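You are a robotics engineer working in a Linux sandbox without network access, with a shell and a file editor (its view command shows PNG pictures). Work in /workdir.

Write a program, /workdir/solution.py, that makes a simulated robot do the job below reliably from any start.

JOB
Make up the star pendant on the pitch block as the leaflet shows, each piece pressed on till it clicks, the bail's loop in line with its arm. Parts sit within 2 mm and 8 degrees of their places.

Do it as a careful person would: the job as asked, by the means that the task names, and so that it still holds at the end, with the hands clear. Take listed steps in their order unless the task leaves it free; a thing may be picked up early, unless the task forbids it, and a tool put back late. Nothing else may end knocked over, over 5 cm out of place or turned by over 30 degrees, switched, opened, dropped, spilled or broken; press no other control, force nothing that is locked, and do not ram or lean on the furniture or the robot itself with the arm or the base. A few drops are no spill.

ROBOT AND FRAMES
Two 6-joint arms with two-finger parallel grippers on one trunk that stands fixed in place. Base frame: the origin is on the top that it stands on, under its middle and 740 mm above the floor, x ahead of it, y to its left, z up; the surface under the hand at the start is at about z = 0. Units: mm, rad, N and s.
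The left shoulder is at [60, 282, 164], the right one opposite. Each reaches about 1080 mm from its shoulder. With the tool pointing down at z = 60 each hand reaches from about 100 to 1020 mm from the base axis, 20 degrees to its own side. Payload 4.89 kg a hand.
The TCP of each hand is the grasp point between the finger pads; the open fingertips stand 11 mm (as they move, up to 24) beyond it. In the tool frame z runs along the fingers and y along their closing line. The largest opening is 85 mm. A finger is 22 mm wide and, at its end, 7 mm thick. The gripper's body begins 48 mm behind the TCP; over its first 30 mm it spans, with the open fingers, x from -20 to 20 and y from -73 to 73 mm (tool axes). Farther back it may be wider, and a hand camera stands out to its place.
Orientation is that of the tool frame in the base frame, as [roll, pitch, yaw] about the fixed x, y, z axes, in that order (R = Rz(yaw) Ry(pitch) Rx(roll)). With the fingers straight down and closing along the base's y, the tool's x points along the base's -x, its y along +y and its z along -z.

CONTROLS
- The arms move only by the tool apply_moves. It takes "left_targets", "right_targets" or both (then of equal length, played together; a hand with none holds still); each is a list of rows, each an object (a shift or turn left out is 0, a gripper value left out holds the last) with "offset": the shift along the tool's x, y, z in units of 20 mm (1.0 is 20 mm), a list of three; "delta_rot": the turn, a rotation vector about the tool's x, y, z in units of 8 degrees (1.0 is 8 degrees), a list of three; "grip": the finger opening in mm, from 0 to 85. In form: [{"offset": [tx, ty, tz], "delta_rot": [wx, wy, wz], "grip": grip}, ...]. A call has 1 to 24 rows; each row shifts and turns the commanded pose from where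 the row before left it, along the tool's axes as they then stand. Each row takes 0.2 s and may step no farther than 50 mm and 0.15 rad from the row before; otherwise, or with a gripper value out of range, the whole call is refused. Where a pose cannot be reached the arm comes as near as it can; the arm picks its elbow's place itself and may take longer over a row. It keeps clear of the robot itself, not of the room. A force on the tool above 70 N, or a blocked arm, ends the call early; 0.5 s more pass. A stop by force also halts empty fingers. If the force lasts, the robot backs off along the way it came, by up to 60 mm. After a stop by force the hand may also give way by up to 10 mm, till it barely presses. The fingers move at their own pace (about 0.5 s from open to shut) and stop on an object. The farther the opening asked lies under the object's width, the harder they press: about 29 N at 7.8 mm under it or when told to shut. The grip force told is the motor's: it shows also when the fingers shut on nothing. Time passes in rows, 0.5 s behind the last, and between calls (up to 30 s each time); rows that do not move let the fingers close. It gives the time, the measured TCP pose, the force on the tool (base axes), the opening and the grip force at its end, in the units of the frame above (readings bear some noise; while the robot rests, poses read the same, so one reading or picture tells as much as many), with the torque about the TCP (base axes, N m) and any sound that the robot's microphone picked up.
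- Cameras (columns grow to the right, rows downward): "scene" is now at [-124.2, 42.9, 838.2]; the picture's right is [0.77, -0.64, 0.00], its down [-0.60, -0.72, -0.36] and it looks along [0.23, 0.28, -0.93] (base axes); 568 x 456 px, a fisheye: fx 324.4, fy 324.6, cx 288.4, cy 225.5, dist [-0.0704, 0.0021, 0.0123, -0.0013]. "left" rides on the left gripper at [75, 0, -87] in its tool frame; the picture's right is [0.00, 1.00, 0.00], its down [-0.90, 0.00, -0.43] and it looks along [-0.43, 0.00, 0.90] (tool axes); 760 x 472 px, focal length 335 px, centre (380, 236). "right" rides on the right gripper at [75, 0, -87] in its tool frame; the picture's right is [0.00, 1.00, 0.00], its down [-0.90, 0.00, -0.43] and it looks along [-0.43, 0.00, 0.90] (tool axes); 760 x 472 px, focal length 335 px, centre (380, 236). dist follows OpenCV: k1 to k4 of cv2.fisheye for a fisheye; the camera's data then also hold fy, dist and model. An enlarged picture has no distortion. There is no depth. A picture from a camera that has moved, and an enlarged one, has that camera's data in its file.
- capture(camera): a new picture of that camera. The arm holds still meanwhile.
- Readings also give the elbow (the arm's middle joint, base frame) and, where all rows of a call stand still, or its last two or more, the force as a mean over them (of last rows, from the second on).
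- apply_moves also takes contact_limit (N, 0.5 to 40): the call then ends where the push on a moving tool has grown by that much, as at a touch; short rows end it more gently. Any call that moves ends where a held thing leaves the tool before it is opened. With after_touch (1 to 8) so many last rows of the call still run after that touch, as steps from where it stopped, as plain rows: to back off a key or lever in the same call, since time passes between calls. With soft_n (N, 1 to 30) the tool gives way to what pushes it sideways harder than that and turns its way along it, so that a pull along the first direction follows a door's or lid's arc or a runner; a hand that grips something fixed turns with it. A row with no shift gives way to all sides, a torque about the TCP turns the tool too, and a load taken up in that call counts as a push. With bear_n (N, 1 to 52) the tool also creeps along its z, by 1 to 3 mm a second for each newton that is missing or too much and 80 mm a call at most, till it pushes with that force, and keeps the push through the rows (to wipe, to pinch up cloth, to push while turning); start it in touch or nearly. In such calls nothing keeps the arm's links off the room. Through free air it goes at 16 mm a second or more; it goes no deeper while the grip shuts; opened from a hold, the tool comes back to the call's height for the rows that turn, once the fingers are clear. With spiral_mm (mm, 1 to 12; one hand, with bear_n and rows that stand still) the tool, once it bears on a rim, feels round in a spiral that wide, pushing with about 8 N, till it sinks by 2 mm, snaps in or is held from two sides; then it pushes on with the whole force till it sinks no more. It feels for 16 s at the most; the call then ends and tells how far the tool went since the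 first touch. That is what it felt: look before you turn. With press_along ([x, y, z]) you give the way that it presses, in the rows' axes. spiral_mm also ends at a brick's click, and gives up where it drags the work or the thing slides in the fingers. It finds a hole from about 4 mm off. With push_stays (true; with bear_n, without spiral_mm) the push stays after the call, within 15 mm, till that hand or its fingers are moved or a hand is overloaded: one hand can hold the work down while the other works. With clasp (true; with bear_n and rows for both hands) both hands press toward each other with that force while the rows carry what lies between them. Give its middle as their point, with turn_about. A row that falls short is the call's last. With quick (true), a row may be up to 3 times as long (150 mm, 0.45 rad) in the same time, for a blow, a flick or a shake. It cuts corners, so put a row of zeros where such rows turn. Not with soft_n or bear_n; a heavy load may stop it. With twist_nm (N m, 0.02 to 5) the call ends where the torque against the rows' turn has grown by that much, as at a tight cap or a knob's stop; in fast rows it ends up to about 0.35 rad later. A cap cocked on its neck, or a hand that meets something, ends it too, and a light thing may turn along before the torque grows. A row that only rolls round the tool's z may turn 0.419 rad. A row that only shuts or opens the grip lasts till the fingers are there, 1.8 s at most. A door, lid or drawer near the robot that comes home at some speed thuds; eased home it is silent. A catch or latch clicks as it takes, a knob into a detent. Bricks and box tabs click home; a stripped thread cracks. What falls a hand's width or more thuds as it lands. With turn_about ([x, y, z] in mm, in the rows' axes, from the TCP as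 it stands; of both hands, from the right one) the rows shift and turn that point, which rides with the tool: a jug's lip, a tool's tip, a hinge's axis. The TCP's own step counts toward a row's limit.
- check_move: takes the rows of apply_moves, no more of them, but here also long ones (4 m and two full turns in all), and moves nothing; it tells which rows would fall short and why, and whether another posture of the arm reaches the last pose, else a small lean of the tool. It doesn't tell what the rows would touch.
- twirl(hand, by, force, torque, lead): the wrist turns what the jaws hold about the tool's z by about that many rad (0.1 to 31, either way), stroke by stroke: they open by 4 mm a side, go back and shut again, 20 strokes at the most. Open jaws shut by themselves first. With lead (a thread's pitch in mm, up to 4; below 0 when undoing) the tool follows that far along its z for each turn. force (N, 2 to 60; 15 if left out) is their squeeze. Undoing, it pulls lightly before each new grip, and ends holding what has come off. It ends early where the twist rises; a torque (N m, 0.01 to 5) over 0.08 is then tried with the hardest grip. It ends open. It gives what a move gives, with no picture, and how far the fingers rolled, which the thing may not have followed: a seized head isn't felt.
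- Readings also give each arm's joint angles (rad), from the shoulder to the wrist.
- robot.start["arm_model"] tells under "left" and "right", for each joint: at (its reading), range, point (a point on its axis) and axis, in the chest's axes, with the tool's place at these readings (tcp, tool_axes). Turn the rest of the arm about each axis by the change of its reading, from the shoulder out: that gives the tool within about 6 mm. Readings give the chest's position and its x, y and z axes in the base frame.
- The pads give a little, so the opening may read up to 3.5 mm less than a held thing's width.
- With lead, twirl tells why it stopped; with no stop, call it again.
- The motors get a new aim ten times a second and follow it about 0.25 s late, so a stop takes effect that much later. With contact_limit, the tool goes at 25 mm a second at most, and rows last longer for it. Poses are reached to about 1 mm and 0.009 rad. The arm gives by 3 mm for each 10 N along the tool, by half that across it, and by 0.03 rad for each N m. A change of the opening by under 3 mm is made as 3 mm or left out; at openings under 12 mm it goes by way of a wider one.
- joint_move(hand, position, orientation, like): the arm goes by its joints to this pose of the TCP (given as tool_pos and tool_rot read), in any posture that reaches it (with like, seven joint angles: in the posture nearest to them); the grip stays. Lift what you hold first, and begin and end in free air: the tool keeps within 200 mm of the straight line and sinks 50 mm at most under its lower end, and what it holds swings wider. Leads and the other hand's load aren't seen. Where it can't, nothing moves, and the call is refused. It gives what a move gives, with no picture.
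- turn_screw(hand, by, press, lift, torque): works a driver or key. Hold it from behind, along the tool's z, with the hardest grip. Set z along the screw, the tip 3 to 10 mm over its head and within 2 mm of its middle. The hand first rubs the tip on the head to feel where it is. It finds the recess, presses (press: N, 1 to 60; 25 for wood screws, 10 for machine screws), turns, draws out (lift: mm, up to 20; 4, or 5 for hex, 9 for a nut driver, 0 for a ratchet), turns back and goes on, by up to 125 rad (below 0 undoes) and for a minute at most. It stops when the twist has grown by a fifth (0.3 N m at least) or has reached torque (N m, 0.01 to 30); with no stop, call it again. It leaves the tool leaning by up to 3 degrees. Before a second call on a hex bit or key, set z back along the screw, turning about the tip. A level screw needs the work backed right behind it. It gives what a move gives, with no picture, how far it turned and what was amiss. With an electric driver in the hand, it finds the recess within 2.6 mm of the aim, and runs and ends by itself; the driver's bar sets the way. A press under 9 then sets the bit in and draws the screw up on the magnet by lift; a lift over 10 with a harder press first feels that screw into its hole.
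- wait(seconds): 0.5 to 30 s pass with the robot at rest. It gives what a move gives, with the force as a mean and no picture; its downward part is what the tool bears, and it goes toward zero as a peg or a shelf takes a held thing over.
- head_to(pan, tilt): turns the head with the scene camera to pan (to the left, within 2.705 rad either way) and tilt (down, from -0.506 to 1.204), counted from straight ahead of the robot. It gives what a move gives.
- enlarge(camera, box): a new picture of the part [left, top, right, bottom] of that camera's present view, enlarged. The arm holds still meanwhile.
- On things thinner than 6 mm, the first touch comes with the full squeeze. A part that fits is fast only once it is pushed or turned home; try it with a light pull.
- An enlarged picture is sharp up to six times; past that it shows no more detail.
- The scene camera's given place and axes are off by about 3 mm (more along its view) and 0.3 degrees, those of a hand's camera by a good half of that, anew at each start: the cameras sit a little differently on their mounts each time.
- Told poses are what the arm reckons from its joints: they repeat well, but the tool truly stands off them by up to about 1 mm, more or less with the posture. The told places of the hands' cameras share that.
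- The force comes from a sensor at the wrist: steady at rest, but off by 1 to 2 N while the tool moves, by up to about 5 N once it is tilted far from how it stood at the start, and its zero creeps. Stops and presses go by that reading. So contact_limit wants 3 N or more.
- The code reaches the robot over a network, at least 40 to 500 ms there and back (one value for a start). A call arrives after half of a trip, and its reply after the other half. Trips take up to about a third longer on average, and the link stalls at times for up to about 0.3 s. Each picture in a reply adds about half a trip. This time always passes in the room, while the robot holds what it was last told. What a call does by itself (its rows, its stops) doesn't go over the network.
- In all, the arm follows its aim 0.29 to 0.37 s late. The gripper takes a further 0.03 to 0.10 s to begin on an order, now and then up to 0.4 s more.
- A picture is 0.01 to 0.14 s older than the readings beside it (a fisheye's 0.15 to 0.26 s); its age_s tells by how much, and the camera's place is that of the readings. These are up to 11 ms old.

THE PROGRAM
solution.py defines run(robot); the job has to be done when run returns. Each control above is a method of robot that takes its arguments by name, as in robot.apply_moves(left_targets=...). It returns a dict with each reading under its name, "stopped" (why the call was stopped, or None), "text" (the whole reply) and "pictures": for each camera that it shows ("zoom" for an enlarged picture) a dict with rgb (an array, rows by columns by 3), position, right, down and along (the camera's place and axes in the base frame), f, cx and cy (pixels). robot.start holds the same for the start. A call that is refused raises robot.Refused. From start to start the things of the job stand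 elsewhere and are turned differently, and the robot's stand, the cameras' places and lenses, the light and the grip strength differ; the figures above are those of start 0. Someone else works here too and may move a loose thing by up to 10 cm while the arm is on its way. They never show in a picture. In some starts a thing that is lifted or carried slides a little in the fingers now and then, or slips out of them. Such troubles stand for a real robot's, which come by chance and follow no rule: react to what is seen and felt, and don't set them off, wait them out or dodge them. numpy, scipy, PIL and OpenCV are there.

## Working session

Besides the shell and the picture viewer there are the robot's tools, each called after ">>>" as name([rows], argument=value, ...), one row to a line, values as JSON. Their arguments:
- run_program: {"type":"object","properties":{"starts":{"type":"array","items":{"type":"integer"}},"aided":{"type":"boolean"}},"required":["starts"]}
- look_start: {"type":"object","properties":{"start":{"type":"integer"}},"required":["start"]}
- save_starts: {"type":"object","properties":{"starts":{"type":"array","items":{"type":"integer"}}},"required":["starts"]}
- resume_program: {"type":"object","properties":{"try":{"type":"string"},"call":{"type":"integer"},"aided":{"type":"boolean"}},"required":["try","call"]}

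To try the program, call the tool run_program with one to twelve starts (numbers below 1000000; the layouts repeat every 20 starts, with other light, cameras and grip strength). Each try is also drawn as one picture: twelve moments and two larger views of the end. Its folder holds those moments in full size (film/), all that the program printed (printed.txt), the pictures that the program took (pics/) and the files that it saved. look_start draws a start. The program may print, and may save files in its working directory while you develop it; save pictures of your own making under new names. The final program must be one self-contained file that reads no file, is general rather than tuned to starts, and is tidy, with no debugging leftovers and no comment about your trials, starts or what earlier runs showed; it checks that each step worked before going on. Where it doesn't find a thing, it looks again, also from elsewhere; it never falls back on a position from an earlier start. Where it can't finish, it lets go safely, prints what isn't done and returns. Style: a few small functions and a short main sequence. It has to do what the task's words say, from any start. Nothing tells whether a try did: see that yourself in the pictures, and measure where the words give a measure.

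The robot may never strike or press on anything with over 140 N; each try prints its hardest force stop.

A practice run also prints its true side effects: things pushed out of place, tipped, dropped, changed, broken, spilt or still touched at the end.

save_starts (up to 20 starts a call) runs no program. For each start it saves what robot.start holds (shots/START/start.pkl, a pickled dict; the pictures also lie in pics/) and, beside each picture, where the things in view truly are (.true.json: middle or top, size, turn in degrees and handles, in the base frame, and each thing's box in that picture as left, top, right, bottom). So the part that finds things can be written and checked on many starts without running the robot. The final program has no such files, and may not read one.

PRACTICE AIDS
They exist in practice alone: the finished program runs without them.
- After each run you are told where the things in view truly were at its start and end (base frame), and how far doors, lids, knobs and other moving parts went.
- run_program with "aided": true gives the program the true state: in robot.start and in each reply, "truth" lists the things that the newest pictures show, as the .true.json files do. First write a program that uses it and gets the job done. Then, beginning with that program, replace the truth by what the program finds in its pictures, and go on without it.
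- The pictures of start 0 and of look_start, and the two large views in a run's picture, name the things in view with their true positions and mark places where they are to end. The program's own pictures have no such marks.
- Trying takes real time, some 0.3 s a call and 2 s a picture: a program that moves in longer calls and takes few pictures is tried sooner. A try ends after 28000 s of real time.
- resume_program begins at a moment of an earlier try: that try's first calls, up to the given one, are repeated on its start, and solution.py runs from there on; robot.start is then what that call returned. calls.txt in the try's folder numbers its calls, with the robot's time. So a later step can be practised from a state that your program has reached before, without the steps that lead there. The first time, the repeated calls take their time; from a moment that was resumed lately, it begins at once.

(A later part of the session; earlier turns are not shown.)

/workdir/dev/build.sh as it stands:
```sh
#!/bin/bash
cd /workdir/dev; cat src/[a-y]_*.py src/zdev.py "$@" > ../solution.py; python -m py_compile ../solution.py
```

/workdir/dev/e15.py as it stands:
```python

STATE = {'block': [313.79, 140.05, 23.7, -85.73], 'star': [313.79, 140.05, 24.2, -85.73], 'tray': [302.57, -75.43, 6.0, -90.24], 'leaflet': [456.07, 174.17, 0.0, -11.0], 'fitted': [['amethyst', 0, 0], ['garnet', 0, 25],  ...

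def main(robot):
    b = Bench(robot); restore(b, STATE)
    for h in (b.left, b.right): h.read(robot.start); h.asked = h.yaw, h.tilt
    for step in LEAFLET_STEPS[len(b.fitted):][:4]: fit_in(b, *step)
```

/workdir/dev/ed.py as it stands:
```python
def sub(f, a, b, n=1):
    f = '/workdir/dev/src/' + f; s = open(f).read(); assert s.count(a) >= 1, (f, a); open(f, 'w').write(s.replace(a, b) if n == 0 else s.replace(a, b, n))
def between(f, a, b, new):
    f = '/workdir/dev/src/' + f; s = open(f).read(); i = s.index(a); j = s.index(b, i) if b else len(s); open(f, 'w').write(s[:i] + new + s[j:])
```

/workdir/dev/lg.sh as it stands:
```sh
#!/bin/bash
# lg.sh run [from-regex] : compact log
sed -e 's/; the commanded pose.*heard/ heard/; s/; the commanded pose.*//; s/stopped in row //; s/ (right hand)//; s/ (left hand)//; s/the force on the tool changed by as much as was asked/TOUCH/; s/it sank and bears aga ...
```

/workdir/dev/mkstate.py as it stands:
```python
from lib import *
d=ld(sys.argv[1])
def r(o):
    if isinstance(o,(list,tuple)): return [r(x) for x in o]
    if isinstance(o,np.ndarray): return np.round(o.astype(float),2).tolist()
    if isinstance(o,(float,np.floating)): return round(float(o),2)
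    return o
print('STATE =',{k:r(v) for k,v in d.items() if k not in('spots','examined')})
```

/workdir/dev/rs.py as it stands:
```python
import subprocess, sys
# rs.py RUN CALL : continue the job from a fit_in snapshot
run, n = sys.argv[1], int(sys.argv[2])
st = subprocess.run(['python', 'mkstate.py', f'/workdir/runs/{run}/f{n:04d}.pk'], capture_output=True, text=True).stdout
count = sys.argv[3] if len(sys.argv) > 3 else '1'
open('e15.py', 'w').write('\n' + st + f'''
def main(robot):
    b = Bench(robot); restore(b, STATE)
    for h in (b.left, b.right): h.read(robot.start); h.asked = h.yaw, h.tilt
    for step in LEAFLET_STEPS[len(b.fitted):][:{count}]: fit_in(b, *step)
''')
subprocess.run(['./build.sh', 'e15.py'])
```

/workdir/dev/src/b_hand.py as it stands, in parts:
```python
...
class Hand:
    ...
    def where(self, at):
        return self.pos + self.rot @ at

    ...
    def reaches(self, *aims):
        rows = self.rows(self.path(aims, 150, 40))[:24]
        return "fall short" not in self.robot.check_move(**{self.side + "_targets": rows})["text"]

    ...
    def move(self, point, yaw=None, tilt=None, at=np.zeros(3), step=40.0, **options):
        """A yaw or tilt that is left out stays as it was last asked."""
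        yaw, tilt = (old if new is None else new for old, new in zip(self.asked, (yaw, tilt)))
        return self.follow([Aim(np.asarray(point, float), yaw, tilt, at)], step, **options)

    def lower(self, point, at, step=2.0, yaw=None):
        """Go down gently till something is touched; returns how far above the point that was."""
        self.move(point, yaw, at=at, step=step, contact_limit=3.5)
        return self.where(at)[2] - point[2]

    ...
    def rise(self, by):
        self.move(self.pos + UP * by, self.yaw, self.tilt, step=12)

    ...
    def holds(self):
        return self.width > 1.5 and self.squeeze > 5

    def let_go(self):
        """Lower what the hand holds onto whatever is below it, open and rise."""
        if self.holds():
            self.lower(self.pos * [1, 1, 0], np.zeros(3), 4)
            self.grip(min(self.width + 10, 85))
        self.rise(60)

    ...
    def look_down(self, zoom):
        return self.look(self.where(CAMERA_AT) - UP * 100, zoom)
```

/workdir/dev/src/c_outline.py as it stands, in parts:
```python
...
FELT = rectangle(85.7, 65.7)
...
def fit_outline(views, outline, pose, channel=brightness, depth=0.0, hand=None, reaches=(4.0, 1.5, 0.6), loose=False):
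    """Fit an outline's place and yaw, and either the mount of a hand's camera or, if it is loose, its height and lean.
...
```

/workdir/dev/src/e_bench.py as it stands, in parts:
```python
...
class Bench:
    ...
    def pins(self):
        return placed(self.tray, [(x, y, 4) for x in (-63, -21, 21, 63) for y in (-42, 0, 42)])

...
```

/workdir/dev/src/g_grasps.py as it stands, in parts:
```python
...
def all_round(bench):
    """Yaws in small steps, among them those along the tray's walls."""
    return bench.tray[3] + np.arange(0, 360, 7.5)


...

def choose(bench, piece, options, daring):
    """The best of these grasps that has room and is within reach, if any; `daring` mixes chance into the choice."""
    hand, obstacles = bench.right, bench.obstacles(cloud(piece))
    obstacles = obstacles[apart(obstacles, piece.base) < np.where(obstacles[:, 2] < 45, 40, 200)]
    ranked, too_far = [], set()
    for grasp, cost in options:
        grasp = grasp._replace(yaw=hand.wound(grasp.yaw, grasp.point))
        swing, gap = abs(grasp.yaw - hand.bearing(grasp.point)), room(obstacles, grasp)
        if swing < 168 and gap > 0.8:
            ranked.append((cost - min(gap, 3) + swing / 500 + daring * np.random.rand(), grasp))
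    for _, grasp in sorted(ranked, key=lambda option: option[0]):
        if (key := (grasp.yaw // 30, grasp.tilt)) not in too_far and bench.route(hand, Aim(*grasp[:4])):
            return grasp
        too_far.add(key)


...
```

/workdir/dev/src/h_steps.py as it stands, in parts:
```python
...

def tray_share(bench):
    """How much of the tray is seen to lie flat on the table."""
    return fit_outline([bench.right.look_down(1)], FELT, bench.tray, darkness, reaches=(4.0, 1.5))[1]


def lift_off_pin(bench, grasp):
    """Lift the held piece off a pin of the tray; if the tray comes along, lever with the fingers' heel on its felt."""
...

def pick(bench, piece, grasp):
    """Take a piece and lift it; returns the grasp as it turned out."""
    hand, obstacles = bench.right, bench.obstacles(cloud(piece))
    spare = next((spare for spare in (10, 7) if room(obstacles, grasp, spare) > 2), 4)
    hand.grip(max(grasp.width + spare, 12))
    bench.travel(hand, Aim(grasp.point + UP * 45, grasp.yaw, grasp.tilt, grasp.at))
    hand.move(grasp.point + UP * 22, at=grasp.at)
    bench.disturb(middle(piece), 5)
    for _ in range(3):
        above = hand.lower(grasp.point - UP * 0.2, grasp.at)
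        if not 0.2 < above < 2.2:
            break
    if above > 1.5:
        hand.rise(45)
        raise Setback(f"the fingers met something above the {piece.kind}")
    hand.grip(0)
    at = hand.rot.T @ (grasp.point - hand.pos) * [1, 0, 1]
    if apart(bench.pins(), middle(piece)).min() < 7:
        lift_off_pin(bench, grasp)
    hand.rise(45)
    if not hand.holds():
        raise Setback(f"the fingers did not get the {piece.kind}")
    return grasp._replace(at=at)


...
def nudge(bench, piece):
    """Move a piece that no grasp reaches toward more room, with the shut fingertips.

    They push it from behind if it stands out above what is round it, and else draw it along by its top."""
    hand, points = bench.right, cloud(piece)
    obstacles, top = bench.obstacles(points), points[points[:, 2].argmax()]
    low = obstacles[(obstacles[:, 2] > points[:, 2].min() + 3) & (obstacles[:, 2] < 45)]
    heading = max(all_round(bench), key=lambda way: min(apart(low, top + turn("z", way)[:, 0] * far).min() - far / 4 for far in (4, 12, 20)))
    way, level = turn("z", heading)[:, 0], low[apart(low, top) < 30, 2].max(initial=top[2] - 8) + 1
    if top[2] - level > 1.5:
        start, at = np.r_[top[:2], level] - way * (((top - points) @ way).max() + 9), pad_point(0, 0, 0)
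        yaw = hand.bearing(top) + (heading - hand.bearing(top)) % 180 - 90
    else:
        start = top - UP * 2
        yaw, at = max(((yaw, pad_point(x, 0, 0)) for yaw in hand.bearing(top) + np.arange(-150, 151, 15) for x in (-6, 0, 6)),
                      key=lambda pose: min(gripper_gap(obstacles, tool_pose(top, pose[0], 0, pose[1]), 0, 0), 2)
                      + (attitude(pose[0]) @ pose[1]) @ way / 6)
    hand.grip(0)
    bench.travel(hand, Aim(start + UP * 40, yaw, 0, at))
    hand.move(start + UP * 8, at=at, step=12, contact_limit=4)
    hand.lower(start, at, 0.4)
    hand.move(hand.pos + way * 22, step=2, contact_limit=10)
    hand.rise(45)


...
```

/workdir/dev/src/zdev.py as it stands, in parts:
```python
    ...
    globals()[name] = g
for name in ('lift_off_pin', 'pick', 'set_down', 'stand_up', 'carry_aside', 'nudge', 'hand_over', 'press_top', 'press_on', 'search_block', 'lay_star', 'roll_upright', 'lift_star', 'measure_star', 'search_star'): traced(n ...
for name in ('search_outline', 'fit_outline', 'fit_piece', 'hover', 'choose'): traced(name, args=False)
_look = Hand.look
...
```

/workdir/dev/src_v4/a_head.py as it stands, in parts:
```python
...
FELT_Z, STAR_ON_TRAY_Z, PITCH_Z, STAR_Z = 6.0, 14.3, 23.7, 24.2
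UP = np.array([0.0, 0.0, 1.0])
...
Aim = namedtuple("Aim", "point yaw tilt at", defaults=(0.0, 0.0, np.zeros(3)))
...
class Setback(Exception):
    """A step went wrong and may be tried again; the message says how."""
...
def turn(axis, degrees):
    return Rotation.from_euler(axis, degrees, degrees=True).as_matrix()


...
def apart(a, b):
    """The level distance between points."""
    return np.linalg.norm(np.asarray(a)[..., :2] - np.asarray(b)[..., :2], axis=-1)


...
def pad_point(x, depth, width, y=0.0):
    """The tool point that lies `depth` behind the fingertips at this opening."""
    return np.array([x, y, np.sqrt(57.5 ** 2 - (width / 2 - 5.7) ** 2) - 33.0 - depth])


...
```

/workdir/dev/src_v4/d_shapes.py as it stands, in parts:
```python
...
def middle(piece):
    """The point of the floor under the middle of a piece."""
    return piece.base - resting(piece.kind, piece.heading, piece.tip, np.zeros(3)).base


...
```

```bash
cd /workdir/dev && ./lg.sh 030_start235 | grep -v -e check: -e fit_piece -e "TRUTH None" -e choose | cut -c1-170 | head -60
```

```text
=== #0 t0 ball (41, 0)
 #1 r grip 30 pos [360.2, 138.5, 85.6] F [-0.7, 0.0, -0.2] w 30.0 
 fit_outline -> ([302.56 -75.04 6. -90.32], 1.00)
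#4 scan [302.57 -75.43 6. ] sil0.40@261,-27 sil0.36@343,-14 sil0.35@309,-148 sil0.34@307,-73 sil0.17@319,92 sil0.13@319,77 sil0.04@261,-54 sil0.04@371,-165 sil0.03@303,-5
#16 identify silver [260.88 -26.85 6. ] -> (bail, [260.16 -31.87 11.44], 85.50, 101) TRUTH ('bail', [261.0, -23.0, 9.0], 92.0, 101)
#28 identify silver [343.25 -14.44 6. ] -> (ball, [342.55 -13.79 6. ], 0, 0) TRUTH ('drilled silver ball', [343.0, -14.0, 11.0], 5.0, 0)
#29 t654 pick (ball, [342.55 -13.79 6. ], 0, 0) ([342.55 -13.79 6. ], 52.18, 0, [ 2. 0. 26.1], 9.90)
 #30 r grip 17 pos [336.5, -13.4, 85.9] F [-0.5, -0.6, -0.1] w 16.8 
 #34 r {'cl': 3.5} pos [343.4, -12.3, 32.5] F [0.0, -0.3, 0.2] w 16.8 
 #35 r {'cl': 3.5} pos [343.3, -12.5, 32.5] F [-0.4, -0.1, 0.6] w 16.8 
 #36 r {'cl': 3.5} pos [344.6, -11.9, 31.6] F [-0.6, -0.6, 0.2] w 16.8 
 #37 r grip 0 pos [344.5, -11.9, 31.5] F [-1.1, -0.6, 0.3] w 9.9 
#37 t669 lift_off_pin ([342.55 -13.79 6. ], 52.18, 0, [ 2. 0. 26.1], 9.90)
 fit_outline -> ([302.81 -74.38 6. -90.38], 0.50)
 fit_outline -> ([301.98 -76.64 6. -87.67], 0.12)
 #41 r {'cl': 3.5} pos [344.6, -12.1, 31.8] F [0.0, -0.4, -0.9] w 9.9 
 #42 r {'cl': 25} pos [354.1, -0.2, 36.2] F [-0.7, -1.3, 3.1] w 0.0 17: the held thing left the tool 
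 fit_outline -> ([301.09 -72.96 6. -92.51], 0.51)
Trying again: a piece stuck to a pin of the tray
 #47 r grip 30 pos [343.4, -11.7, 72.9] F [-0.3, 0.0, -0.5] w 30.0 
#50 scan [342.55 -13.79 0. ] sil0.34@260,-24 sil0.34@344,-14 sil0.33@305,-146 sil0.32@305,-71 sil0.26@366,141 sil0.16@264,134 sil0.08@320,94 sil0.07@318,106 sil0.07@324,1
#62 identify silver [343.89 -13.9 6. ] -> (ball, [344.04 -13.15 6. ], 0, 0) TRUTH ('drilled silver ball', [344.0, -14.0, 13.0], 2.0, 10)
#63 t696 pick (ball, [344.04 -13.15 6. ], 0, 0) ([344.04 -13.15 6. ], -7.82, 0, [ 2. 0. 26.1], 9.90)
 #64 r grip 17 pos [344.9, -20.7, 85.8] F [-0.5, 0.0, 0.0] w 16.8 
 #68 r {'cl': 3.5} pos [346.3, -13.9, 32.0] F [0.0, -0.7, 0.7] w 16.8 
 #69 r grip 0 pos [346.2, -14.0, 31.9] F [-0.5, -0.3, 0.6] w 9.6 
#69 t710 lift_off_pin ([344.04 -13.15 6. ], -7.82, 0, [ 2. 0. 26.1], 9.90)
 fit_outline -> ([300.51 -72.75 6. -92.37], 0.46)
 fit_outline -> ([303.21 -74.04 6. -88.51], 0.25)
#73 t713 press_on right ball (41, 0) [ 2.26 0. 25.9 ]
 fit_outline -> ([313.51 140.38 24.2 -86.1 ], 0.35)
#76 t717 search_block right
 search_outline -> ([312.71 141.39 23.7 -85.73], 0.41)
 search_outline -> ([312.1 140.29 23.7 -87.73], 0.37)
 search_outline -> ([312.98 139.25 23.7 -85.73], 0.39)
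Trying again: the block was not found again
#85 t726 set_down right [ 0. 0. 24.49] 10
 #90 r {'cl': 3.5} pos [380.6, -310.7, 26.1] F [0.2, -0.5, 0.3] w 9.6 
 #91 r {'cl': 3.5} pos [380.7, -310.7, 26.1] F [0.2, -0.5, 0.5] w 9.6 3: TOUCH 
 #92 r grip 22 pos [380.7, -310.7, 26.0] F [0.0, -0.6, 0.2] w 21.6 
 #95 r grip 30 pos [380.3, -310.2, 104.7] F [-0.3, -0.3, 0.0] w 29.7 
#98 scan [ 380. -310. 0.] tur0.17@492,-478 tur0.16@492,-488 sil0.14@379,-309 tur0.13@455,-481 tur0.11@494,-507 tur0.11@423,-478 tur0.10@472,-500
#110 identify silver [ 379.29 -309. 0. ] -> (ball, [ 380.34 -307.95 0. ], 0, 0) TRUTH ('drilled silver ball', [380.0, -308.0, 4.0], -41.0, 0)
#111 t758 pick (ball, [ 380.34 -307.95 0. ], 0, 0) ([ 380.34 -307.95 0. ], -7.82, 0, [ 2. 0. 26.1], 9.90)
 #112 r grip 20 pos [381.5, -302.2, 79.5] F [-0.4, -0.5, 0.2] w 19.5 
 #116 r {'cl': 3.5} pos [382.6, -308.2, 25.0] F [-0.5, -0.4, 0.4] w 19.5 
 #117 r grip 0 pos [382.6, -308.2, 25.0] F [-0.6, -0.4, 0.2] w 0.0 
Trying again: the fingers did not get the ball
 #120 r grip 30 pos [382.3, -308.1, 99.3] F [0.0, -0.4, -0.5] w 30.0 
#123 scan [ 380.34 -307.95 0. ] tur0.12@494,-481 sil0.07@297,-284
 fit_outline -> ([367.11 -49.24 6. -42.21], 0.22)
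 search_outline -> ([287.4 106.12 6. -44.32], 0.48)
 fit_outline -> ([286.11 108.08 6. -45.04], 0.15)
#139 scan [302.56 -75.04 6. ] sil0.27@256,-28 sil0.10@189,111 sil0.07@197,-1 sil0.03@380,99
#155 scan [ 362.56 -275.04 6. ] sil0.07@296,-283
#158 scan [302.56 124.96 6. ] sil0.41@301,320 sil0.35@244,128 sil0.34@276,321 sil0.24@309,173 sil0.23@365,142 sil0.16@255,-30 sil0.09@205,306 sil0.05@332,146 sil0.05@240,
#170 identify silver [243.56 128.31 23.7 ] -> None TRUTH ('bail', [250.0, 134.0, 47.0], -32.0, 89)
#173 scan [ 192.56 -105.04 6. ] sil0.21@256,-29 sil0.12@295,-284 sil0.09@196,-1 sil0.04@180,93 sil0.04@169,79
#185 identify silver [ 294.71 -284.14 0. ] -> (ball, [ 297.11 -283.29 0. ], 0, 0) TRUTH ('drilled silver ball', [297.0, -284.0, 4.0], -39.0, 0)
#186 t847 pick (ball, [ 297.11 -283.29 0. ], 0, 0) ([ 297.11 -283.29 0. ], -22.82, 0, [ 2. 0. 26.1], 9.90)
```

```bash
cd /workdir/dev && python - <<'E'
from ed import *
between('h_steps.py','def tray_share(','def pick(','''def tray_follows(bench):
    """Raise the hand a little and see whether the tray comes along."""
    hand = bench.right
    tray, before = fit_outline([hand.look_down(1)], FELT, bench.tray, darkness, reaches=(4.0, 1.5, 1.0))
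    hand.rise(10)
    return fit_outline([hand.look_down(1)], FELT, tray, darkness, reaches=[1.0])[1] < 0.7 * before


def pry(bench, grasp):
    """Lever the held piece off a pin of the tray, with the fingers' heel on the felt."""
    hand, side = bench.right, 1 if grasp.at[0] >= 0 else -1
    heel = pad_point(-11 * side, 0, grasp.width)
    hand.lower(grasp.point, grasp.at)
    hand.move([*hand.where(heel)[:2], FELT_Z - 1], tilt=28 * side, at=heel, step=0.6, contact_limit=25)
    hand.move(grasp.point + UP * 6, tilt=grasp.tilt, at=grasp.at, step=3)
    if hand.holds() and tray_follows(bench):
        hand.let_go()


''')
sub('h_steps.py','''    if apart(bench.pins(), middle(piece)).min() < 7:
        lift_off_pin(bench, grasp)
''','''    if apart(bench.pins(), middle(piece)).min() < 7 and tray_follows(bench):
        pry(bench, grasp)
        raise Setback(f"the {piece.kind} stuck to a pin of the tray")
''')
sub('zdev.py',"('lift_off_pin', 'pick', ","('pry', 'pick', ")
sub('zdev.py',"('search_outline', 'fit_outline',","('tray_follows', 'search_outline', 'fit_outline',")
E
python rs.py 025_start235 453 4
```

```text
(no output)
```

>>> resume_program(try="025_start235", call=453, aided=true)

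```text
start 235: the program ran to its end; ended at 1038 s after 299 calls; force stops 0; side effects: none; picture: runs/031_start235/film.png
truly, at the start (base frame, mm): pitch block middle [312.0, 140.0, 12.0], turned -86.0 degrees; big silver star middle [293.0, 342.0, 17.0], turned -101.0 degrees; amethyst middle [263.0, -115.0, 15.0], turned -90.0 degrees; leaflet middle [545.0, 159.0, 133.0], turned -100.0 degrees; plate tray middle [294.0, 342.0, 7.0], turned -101.0 degrees
truly, at the end (base frame, mm): pitch block middle [312.0, 140.0, 12.0], turned -86.0 degrees; big silver star middle [313.0, 140.0, 26.0], turned -86.0 degrees; amethyst middle [314.0, 140.0, 32.0], turned -135.0 degrees; garnet setting middle [339.0, 142.0, 30.0], turned 21.0 degrees; garnet setting middle [290.0, 138.0, 30.0], turned -156.0 degrees; turquoise setting middle [316.0, 115.0, 30.0], turned -125.0 degrees; turquoise setting middle [313.0, 165.0, 30.0], turned 18.0 degrees; moonstone setting middle [274.0, 137.0, 30.0], turned 144.0 degrees; drilled silver ball middle [311.0, 181.0, 28.0], turned -108.0 degrees; drilled silver ball middle [355.0, 143.0, 28.0], turned 24.0 degrees; drilled silver ball middle [318.0, 99.0, 28.0], turned -179.0 degrees; bail middle [370.0, 144.0, 34.0], turned -85.0 degrees; leaflet middle [545.0, 159.0, 133.0], turned -100.0 degrees; plate tray middle [294.0, 342.0, 7.0], turned -101.0 degrees; stone tray middle [300.0, -73.0, 7.0], turned -94.0 degrees
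Trying again: the ball stuck to a pin of the tray
Trying again: the fingers did not get the ball
calls 299 sim 1038s real 484s
```

```bash
cd /workdir/dev && ./lg.sh 031_start235 | grep -v -e check: -e fit_piece -e "TRUTH None" -e choose -e scan | cut -c1-170 | head -50
```

```text
=== #0 t0 ball (41, 0)
 #1 r grip 30 pos [360.2, 138.5, 85.6] F [-0.7, 0.0, -0.2] w 30.0 
 fit_outline -> ([302.12 -75.29 6. -90.35], 1.00)
#16 identify silver [260.4 -27.35 6. ] -> (bail, [260.15 -31.89 11.44], 87.00, 101) TRUTH ('bail', [261.0, -23.0, 9.0], 92.0, 101)
#28 identify silver [342.76 -14.45 6. ] -> (ball, [343.21 -14.2 6. ], 0, 0) TRUTH ('drilled silver ball', [343.0, -14.0, 11.0], 5.0, 0)
#29 t654 pick (ball, [343.21 -14.2 6. ], 0, 0) ([343.21 -14.2 6. ], 14.65, 0, [ 2. 0. 26.1], 9.90)
 #30 r grip 17 pos [335.8, -14.2, 85.3] F [-0.4, 0.0, 0.1] w 16.8 
 #34 r {'cl': 3.5} pos [344.9, -13.9, 31.7] F [-0.5, -0.5, 0.4] w 16.8 
 #35 r grip 0 pos [345.0, -14.0, 31.7] F [0.1, -0.6, 0.7] w 9.6 
 fit_outline -> ([302.4 -74.86 6. -90.41], 0.39)
 fit_outline -> ([301.32 -75.26 6. -90.4 ], 0.01)
 tray_follows -> True
#38 t666 pry ([343.21 -14.2 6. ], 14.65, 0, [ 2. 0. 26.1], 9.90)
 #39 r {'cl': 3.5} pos [344.9, -13.9, 32.5] F [-0.4, -0.6, -1.1] w 9.3 
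 #40 r {'cl': 25} pos [355.8, -10.9, 33.6] F [-1.5, -1.0, 3.4] w 9.3 
 #41 r {'cl': 25} pos [357.5, -10.4, 33.0] F [-1.3, -1.0, 1.6] w 9.3 
 fit_outline -> ([299.55 -72.05 6. -94.3 ], 0.41)
 fit_outline -> ([299.34 -71.94 6. -94.35], 0.49)
 tray_follows -> False
Trying again: the ball stuck to a pin of the tray
#46 t680 set_down right [ 0. 0. 24.49] 10
 #51 r {'cl': 3.5} pos [379.3, -310.1, 27.3] F [-1.0, -0.4, 2.5] w 9.3 
 #52 r {'cl': 3.5} pos [379.4, -310.1, 27.3] F [-0.7, -0.2, 1.1] w 9.3 3: TOUCH 
 #53 r grip 21 pos [379.4, -310.1, 27.3] F [-0.7, 0.0, 0.9] w 21.6 
 #56 r grip 30 pos [379.9, -309.9, 104.2] F [-0.5, -0.5, -0.2] w 30.3 
#71 identify silver [ 378. -309.58 0. ] -> (ball, [ 378.65 -308.23 0. ], 0, 0) TRUTH ('drilled silver ball', [378.0, -309.0, 4.0], -85.0, 0)
#72 t711 pick (ball, [ 378.65 -308.23 0. ], 0, 0) ([ 378.65 -308.23 0. ], 7.15, 0, [ 2. 0. 26.1], 9.90)
 #73 r grip 20 pos [378.7, -316.5, 78.5] F [-0.4, 0.0, 0.2] w 19.5 
 #77 r {'cl': 3.5} pos [380.2, -307.7, 25.3] F [-0.6, -0.1, 0.6] w 19.5 
 #78 r grip 0 pos [380.2, -307.7, 25.3] F [-0.7, -0.1, 0.6] w 9.9 
#79 t726 press_on right ball (41, 0) [ 1.48 -0. 25.31]
 fit_outline -> ([313.58 139.98 24.2 -85.78], 0.93)
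 hover -> ([316.59 99.09 24.2 ], -85.74)
 #83 r {'cl': 3.5} pos [317.6, 97.8, 59.2] F [-0.7, -0.2, 0.2] w 9.9 
 #84 r {'cl': 3.5} pos [316.5, 97.8, 50.1] F [-0.3, -0.1, 0.8] w 9.9 
 #85 r {'bear_n': 8} pos [316.7, 97.9, 49.9] F [-1.5, -1.9, 8.1] w 9.9 
 #86 r {'bear_n': np.float64(3.2)} pos [316.7, 97.9, 50.0] F [-0.6, -0.7, 3.5] w 9.9 
 #87 r {'bear_n': 8} pos [316.8, 97.9, 49.9] F [-1.7, -2.0, 8.0] w 9.9 
 #88 r {'bear_n': 16} pos [316.9, 98.1, 48.8] F [-0.8, -2.7, 15.1] w 9.9 
 #89 r {'bear_n': 24} pos [316.9, 98.1, 48.8] F [-3.3, -2.8, 24.3] w 9.9 
 #90 r {'bear_n': 32} pos [316.9, 98.1, 48.8] F [-1.8, -3.5, 31.2] w 9.9 
 #91 r {'bear_n': 32} pos [316.9, 98.1, 48.8] F [-2.3, -0.1, 30.8] w 9.9 
 #92 r {'bear_n': np.float64(3.2)} pos [316.4, 97.4, 48.7] F [1.8, 4.5, 4.7] w 9.9 
 #93 r grip 16 pos [316.4, 97.5, 48.8] F [-0.4, -0.2, 1.0] w 15.6 
#94 t752 press_top right ball (41, 0)
 #95 r grip 0 pos [315.5, 96.1, 77.9] F [-0.2, -0.5, -0.1] w 0.0 
 fit_outline -> ([313.45 140.27 24.2 -86.01], 0.91)
 hover -> ([316.31 99.37 24.2 ], -85.86)
 #100 r {'cl': 3.5} pos [312.9, 93.2, 58.0] F [0.2, -0.5, 1.4] w 0.0 17: TOUCH 
 #101 r {'bear_n': 10} pos [312.7, 92.9, 56.9] F [-0.1, 0.2, 9.7] w 0.0 
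```

```bash
cd /workdir/dev && python rs.py 025_start225 193 1
```

```text
(no output)
```

>>> resume_program(try="025_start225", call=193, aided=true)

```text
start 225: the program ran to its end; ended at 1221 s after 2800 calls; force stops 0; side effects: none; picture: runs/032_start225/film.png
truly, at the start (base frame, mm): pitch block middle [199.0, 135.0, 12.0], turned -93.0 degrees; big silver star middle [208.0, 320.0, 17.0], turned -89.0 degrees; amethyst middle [158.0, -139.0, 15.0], turned -75.0 degrees; leaflet middle [433.0, 84.0, 133.0], turned -83.0 degrees; plate tray middle [209.0, 320.0, 7.0], turned -89.0 degrees
truly, at the end (base frame, mm): pitch block middle [199.0, 135.0, 12.0], turned -93.0 degrees; big silver star middle [200.0, 135.0, 26.0], turned -93.0 degrees; garnet setting middle [25.0, -64.0, 6.0], turned -88.0 degrees; turquoise setting middle [285.0, -102.0, 6.0], turned 41.0 degrees; moonstone setting middle [194.0, 27.0, 5.0], turned -120.0 degrees; drilled silver ball middle [245.0, -12.0, 10.0], turned -90.0 degrees; drilled silver ball middle [219.0, 4.0, 10.0], turned 8.0 degrees; drilled silver ball middle [256.0, 29.0, 4.0], turned 176.0 degrees; bail middle [175.0, -55.0, 9.0], turned -142.0 degrees; stone tray middle [203.0, -75.0, 7.0], turned -90.0 degrees; leaflet middle [433.0, 84.0, 133.0], turned -83.0 degrees; plate tray middle [209.0, 320.0, 7.0], turned -89.0 degrees
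Trying again: the fingers did not get the garnet
Trying again: the fingers met something above the garnet
Trying again: the fingers met something above the garnet
Trying again: the fingers met something above the garnet
Trying again: the fingers met something above the garnet
Trying again: the fingers met something above the garnet
Trying again: the fingers met something above the garnet
Trying again: the fingers met something above the garnet
Trying again: the fingers met something above the garnet
Trying again: the fingers met something above the garnet
Trying again: the fingers met something above the garnet
Trying again: the fingers met something above the garnet
Trying again: the fingers met something above the garnet
][:1]: fit_in(b, *step)
                                                   ~~~~~~^^^^^^^^^^
  File "solution.py", line 1323, in fit_in
    snap(f"f{G['n']:04d}"); log(f"=== #{G['n']} t{G['t']:.0f} {kind} {place}"); _fit_in(bench, kind, *place)
                                                                                ~~~~~~~^^^^^^^^^^^^^^^^^^^^^
  File "solution.py", line 1132, in fit_in
    raise Failure(f"the {kind} could not be fitted")
<run_path>.Failure: the garnet could not be fitted

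calls 2800 sim 1221s real 1500s
```

```bash
cd /workdir/dev && ./lg.sh 032_start225 | grep -v -e check: -e fit_ -e "TRUTH None" -e scan -e bear_n | cut -c1-170 | head -40
```

```text
=== #0 t0 garnet (0, -25)
 #1 r grip 30 pos [232.2, 130.4, 88.0] F [0.0, -0.1, -0.8] w 30.0 
#16 identify garnet [108.61 -60.38 0. ] -> (garnet, [109.61 -60.23 0. ], 0, 0) TRUTH ('garnet setting', [109.0, -61.0, 6.0], -85.0, 0)
 choose -> ([109.61 -60.23 0. ], 0.04, 0, [ 2. 0. 26.5], 12.00)
#17 t282 pick (garnet, [109.61 -60.23 0. ], 0, 0) ([109.61 -60.23 0. ], 0.04, 0, [ 2. 0. 26.5], 12.00)
 #18 r grip 22 pos [110.6, -67.1, 78.8] F [-0.6, -0.9, -1.0] w 22.0 
 #22 r {'cl': 3.5} pos [112.0, -59.7, 25.5] F [0.3, 0.5, 0.6] w 22.0 
 #23 r grip 0 pos [112.0, -59.8, 25.5] F [0.4, 0.3, 0.5] w 0.0 
Trying again: the fingers did not get the garnet
 #26 r grip 30 pos [111.8, -60.0, 98.9] F [0.3, 0.1, 0.0] w 30.0 
#107 identify garnet [ 24.71 -62.78 0. ] -> (garnet, [ 25.21 -63.53 0. ], 0, 0) TRUTH ('garnet setting', [25.0, -64.0, 6.0], -88.0, 0)
 choose -> None
 choose -> ([ 25.21 -63.53 4. ], -74.99, 20, [-7.5 0. 22.43], 12.00)
#287 t350 pick (garnet, [ 25.21 -63.53 0. ], 0, 0) ([ 25.21 -63.53 4. ], -74.99, 20, [-7.5 0. 22.43], 12.00)
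 #288 r grip 22 pos [30.9, -64.1, 79.1] F [0.2, -0.1, -0.8] w 22.0 
 #296 r {'cl': 3.5} pos [26.1, -64.0, 69.4] F [-1.3, -0.3, 0.1] w 22.0 
Trying again: the fingers met something above the garnet
 #298 r grip 30 pos [26.1, -64.4, 114.7] F [-1.4, -1.1, -0.2] w 30.0 
#355 identify garnet [ 25.09 -62.89 0. ] -> (garnet, [ 25.34 -63.79 0. ], 0, 0) TRUTH ('garnet setting', [25.0, -64.0, 6.0], -88.0, 0)
 choose -> None
 choose -> ([ 25.34 -63.79 4. ], -82.49, 20, [-7.5 0. 22.43], 12.00)
#531 t426 pick (garnet, [ 25.34 -63.79 0. ], 0, 0) ([ 25.34 -63.79 4. ], -82.49, 20, [-7.5 0. 22.43], 12.00)
 #532 r grip 22 pos [30.8, -64.0, 78.3] F [-0.8, -0.2, -0.2] w 22.0 
 #540 r {'cl': 3.5} pos [24.8, -63.7, 69.6] F [-1.3, -0.6, 1.1] w 22.0 
Trying again: the fingers met something above the garnet
 #542 r grip 30 pos [24.9, -64.3, 115.6] F [-1.0, -0.6, 0.5] w 30.0 
#599 identify garnet [ 25.06 -63.12 0. ] -> (garnet, [ 25.26 -63.62 0. ], 0, 0) TRUTH ('garnet setting', [25.0, -64.0, 6.0], -88.0, 0)
 choose -> ([ 25.26 -63.62 0. ], -89.99, 0, [ 4. 0. 26.5], 12.00)
#635 t501 pick (garnet, [ 25.26 -63.62 0. ], 0, 0) ([ 25.26 -63.62 0. ], -89.99, 0, [ 4. 0. 26.5], 12.00)
 #636 r grip 22 pos [32.2, -65.7, 79.1] F [-0.5, -0.5, -0.2] w 22.0 
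 #644 r {'cl': 3.5} pos [25.3, -68.1, 34.9] F [0.4, -0.4, -0.1] w 22.0 
Trying again: the fingers met something above the garnet
 #646 r grip 30 pos [25.4, -68.3, 79.4] F [-0.5, 0.9, -0.5] w 30.0 
#704 identify garnet [ 25.32 -63.2 0. ] -> (garnet, [ 25.02 -63.55 0. ], 0, 0) TRUTH ('garnet setting', [25.0, -64.0, 6.0], -88.0, 0)
 choose -> None
 choose -> ([ 25.02 -63.55 4. ], -67.49, 20, [-7.5 0. 22.43], 12.00)
#860 t554 pick (garnet, [ 25.02 -63.55 0. ], 0, 0) ([ 25.02 -63.55 4. ], -67.49, 20, [-7.5 0. 22.43], 12.00)
 #861 r grip 22 pos [30.8, -64.9, 78.5] F [-0.4, 0.8, -0.3] w 22.0 
 #869 r {'cl': 3.5} pos [24.5, -64.2, 68.9] F [-1.3, 0.1, 0.0] w 22.0 
Trying again: the fingers met something above the garnet
```

```bash
cd /workdir/dev && python - <<'E'
from ed import *
sub('g_grasps.py','bench.route(hand, Aim(*grasp[:4]))','within_reach(bench, grasp)')
sub('g_grasps.py','def choose(','''def within_reach(bench, grasp):
    """Whether the hand can come to stand above a grasp and go down to it."""
    descent = [Aim(grasp.point + UP * height, *grasp[1:4]) for height in range(45, -1, -9)]
    route = bench.route(bench.right, descent[0])
    return route and bench.right.reaches(*route, *descent[1:])


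def choose(''')
E
python rs.py 025_start225 193 1; sed -i 's/^def main(robot):/def main(robot):\n    G["cap"] = 620/' e15.py; ./build.sh e15.py
```

```text
(no output)
```

>>> resume_program(try="025_start225", call=193, aided=true)

```text
start 225: the program ran to its end; ended at 644 s after 1116 calls; force stops 0; side effects: none; picture: runs/033_start225/film.png
truly, at the start (base frame, mm): pitch block middle [199.0, 135.0, 12.0], turned -93.0 degrees; big silver star middle [208.0, 320.0, 17.0], turned -89.0 degrees; amethyst middle [158.0, -139.0, 15.0], turned -75.0 degrees; leaflet middle [433.0, 84.0, 133.0], turned -83.0 degrees; plate tray middle [209.0, 320.0, 7.0], turned -89.0 degrees
truly, at the end (base frame, mm): pitch block middle [199.0, 135.0, 12.0], turned -93.0 degrees; big silver star middle [200.0, 135.0, 26.0], turned -93.0 degrees; garnet setting middle [16.0, -64.0, 6.0], turned -88.0 degrees; stone tray middle [203.0, -75.0, 7.0], turned -90.0 degrees; leaflet middle [433.0, 84.0, 133.0], turned -83.0 degrees; plate tray middle [209.0, 320.0, 7.0], turned -89.0 degrees
Trying again: the fingers did not get the garnet
e
    hand.grip(0)
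    ~~~~~~~~~^^^
  File "solution.py", line 216, in grip
    self.play([{"grip": float(width)}, {}])
    ~~~~~~~~~^^^^^^^^^^^^^^^^^^^^^^^^^^^^^^
  File "solution.py", line 182, in play
    reply = self.robot.apply_moves(**{self.side + "_targets": rows[first:first + 24]}, **options)
  File "solution.py", line 1278, in call
    if G['t'] > G.get('cap', 2500): raise RuntimeError('time cap')
                                    ^^^^^^^^^^^^^^^^^^^^^^^^^^^^^^
RuntimeError: time cap

calls 1116 sim 644s real 653s
```

```bash
cd /workdir/dev && ./lg.sh 033_start225 | grep -v -e check: -e fit_ -e "TRUTH None" -e scan -e bear_n | cut -c1-170 | sed -n '9,40p'
```

```text
Trying again: the fingers did not get the garnet
 #26 r grip 30 pos [111.5, -60.8, 71.6] F [0.0, 0.0, -0.8] w 30.0 
#108 identify garnet [ 24.08 -63.47 0. ] -> (garnet, [ 25.33 -63.87 0. ], 0, 0) TRUTH ('garnet setting', [25.0, -64.0, 6.0], -88.0, 0)
 choose -> None
 choose -> None
#298 t351 nudge (garnet, [ 25.33 -63.87 0. ], 0, 0)
 #299 r grip 0 pos [31.0, -65.6, 80.4] F [-0.9, 0.4, -0.7] w 0.0 
 #302 r {'cl': 4} pos [40.3, -64.3, 37.9] F [-0.2, 0.6, -0.4] w 0.0 
 #303 r {'cl': 3.5} pos [40.9, -64.7, 29.9] F [0.0, 1.0, -0.5] w 0.0 
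 #304 r {'cl': 10} pos [29.2, -64.8, 29.9] F [-0.6, 0.8, 0.2] w 0.0 
 #306 r grip 30 pos [28.6, -65.2, 74.3] F [-0.3, 0.4, -0.8] w 30.0 
#372 identify garnet [ 16.06 -63.06 0. ] -> (garnet, [ 17.46 -63.66 0. ], 0, 0) TRUTH ('garnet setting', [17.0, -64.0, 6.0], -88.0, 0)
 choose -> None
 choose -> None
#568 t435 nudge (garnet, [ 17.46 -63.66 0. ], 0, 0)
 #569 r grip 0 pos [22.5, -64.8, 79.1] F [-0.3, 0.5, 0.2] w 0.0 
 #572 r {'cl': 4} pos [32.5, -64.1, 37.2] F [-0.1, 0.9, -0.1] w 0.0 
 #573 r {'cl': 3.5} pos [32.5, -64.0, 29.2] F [0.4, 0.7, -0.4] w 0.0 
 #574 r {'cl': 10} pos [29.0, -64.5, 29.4] F [0.5, 0.6, 0.2] w 0.0 
 #576 r grip 30 pos [29.5, -64.1, 73.7] F [0.1, 0.6, -0.2] w 30.0 
#643 identify garnet [ 15.52 -63.26 0. ] -> (garnet, [ 16.42 -63.81 0. ], 0, 0) TRUTH ('garnet setting', [16.0, -64.0, 6.0], -87.0, 0)
 choose -> None
 choose -> None
#839 t521 nudge (garnet, [ 16.42 -63.81 0. ], 0, 0)
 #840 r grip 0 pos [22.8, -64.5, 79.4] F [0.0, 0.0, -0.7] w 0.0 
 #843 r {'cl': 4} pos [31.0, -64.0, 37.3] F [-0.5, 0.5, -0.1] w 0.0 
 #844 r {'cl': 3.5} pos [31.2, -63.8, 29.0] F [-0.4, 0.4, 0.0] w 0.0 
 #845 r {'cl': 10} pos [29.7, -63.6, 29.2] F [-0.4, 1.2, 0.4] w 0.0 
 #847 r grip 30 pos [29.8, -64.3, 74.1] F [-0.2, 0.2, 0.3] w 30.0 
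#921 identify garnet [ 14.82 -63.49 0. ] -> (garnet, [ 16.17 -63.74 0. ], 0, 0) TRUTH ('garnet setting', [16.0, -64.0, 6.0], -88.0, 0)
 choose -> None
 choose -> None
```

```bash
cd /workdir/dev && python - <<'E'
from ed import *
sub('h_steps.py','''    heading = max(all_round(bench), key=lambda way: min(apart(low, top + turn("z", way)[:, 0] * far).min() - far / 4 for far in (4, 12, 20)))
''','''
    def worth(heading):
        stops = {far: top + turn("z", heading)[:, 0] * far for far in (4, 12, 20)}
        return min(25, *(apart(low, stop).min() - far / 4 for far, stop in stops.items())) - apart(stops[4], bench.tray) / 10

    heading = max(all_round(bench), key=worth)
''')
E
sed -n '/^def nudge/,/^def roll/p' src/h_steps.py; ./build.sh; rm -rf src_v5; cp -r src src_v5; ls /workdir/runs | tail -3; df -h /workdir | tail -1
```

```text
def nudge(bench, piece):
    """Move a piece that no grasp reaches toward more room, with the shut fingertips.

    They push it from behind if it stands out above what is round it, and else draw it along by its top."""
    hand, points = bench.right, cloud(piece)
    obstacles, top = bench.obstacles(points), points[points[:, 2].argmax()]
    low = obstacles[(obstacles[:, 2] > points[:, 2].min() + 3) & (obstacles[:, 2] < 45)]

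    def worth(heading):
        stops = {far: top + turn("z", heading)[:, 0] * far for far in (4, 12, 20)}
        return min(25, *(apart(low, stop).min() - far / 4 for far, stop in stops.items())) - apart(stops[4], bench.tray) / 10

    heading = max(all_round(bench), key=worth)
    way, level = turn("z", heading)[:, 0], low[apart(low, top) < 30, 2].max(initial=top[2] - 8) + 1
    if top[2] - level > 1.5:
        start, at = np.r_[top[:2], level] - way * (((top - points) @ way).max() + 9), pad_point(0, 0, 0)
        yaw = hand.bearing(top) + (heading - hand.bearing(top)) % 180 - 90
    else:
        start = top - UP * 2
        yaw, at = max(((yaw, pad_point(x, 0, 0)) for yaw in hand.bearing(top) + np.arange(-150, 151, 15) for x in (-6, 0, 6)),
                      key=lambda pose: min(gripper_gap(obstacles, tool_pose(top, pose[0], 0, pose[1]), 0, 0), 2)
                      + (attitude(pose[0]) @ pose[1]) @ way / 6)
    hand.grip(0)
    bench.travel(hand, Aim(start + UP * 40, yaw, 0, at))
    hand.move(start + UP * 8, at=at, step=12, contact_limit=4)
    hand.lower(start, at, 0.4)
    hand.move(hand.pos + way * 22, step=2, contact_limit=10)
    hand.rise(45)


def roll_upright(bench, ball):
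031_start235
032_start225
033_start225
/dev/vda        252G   14G   68G  17% /
```

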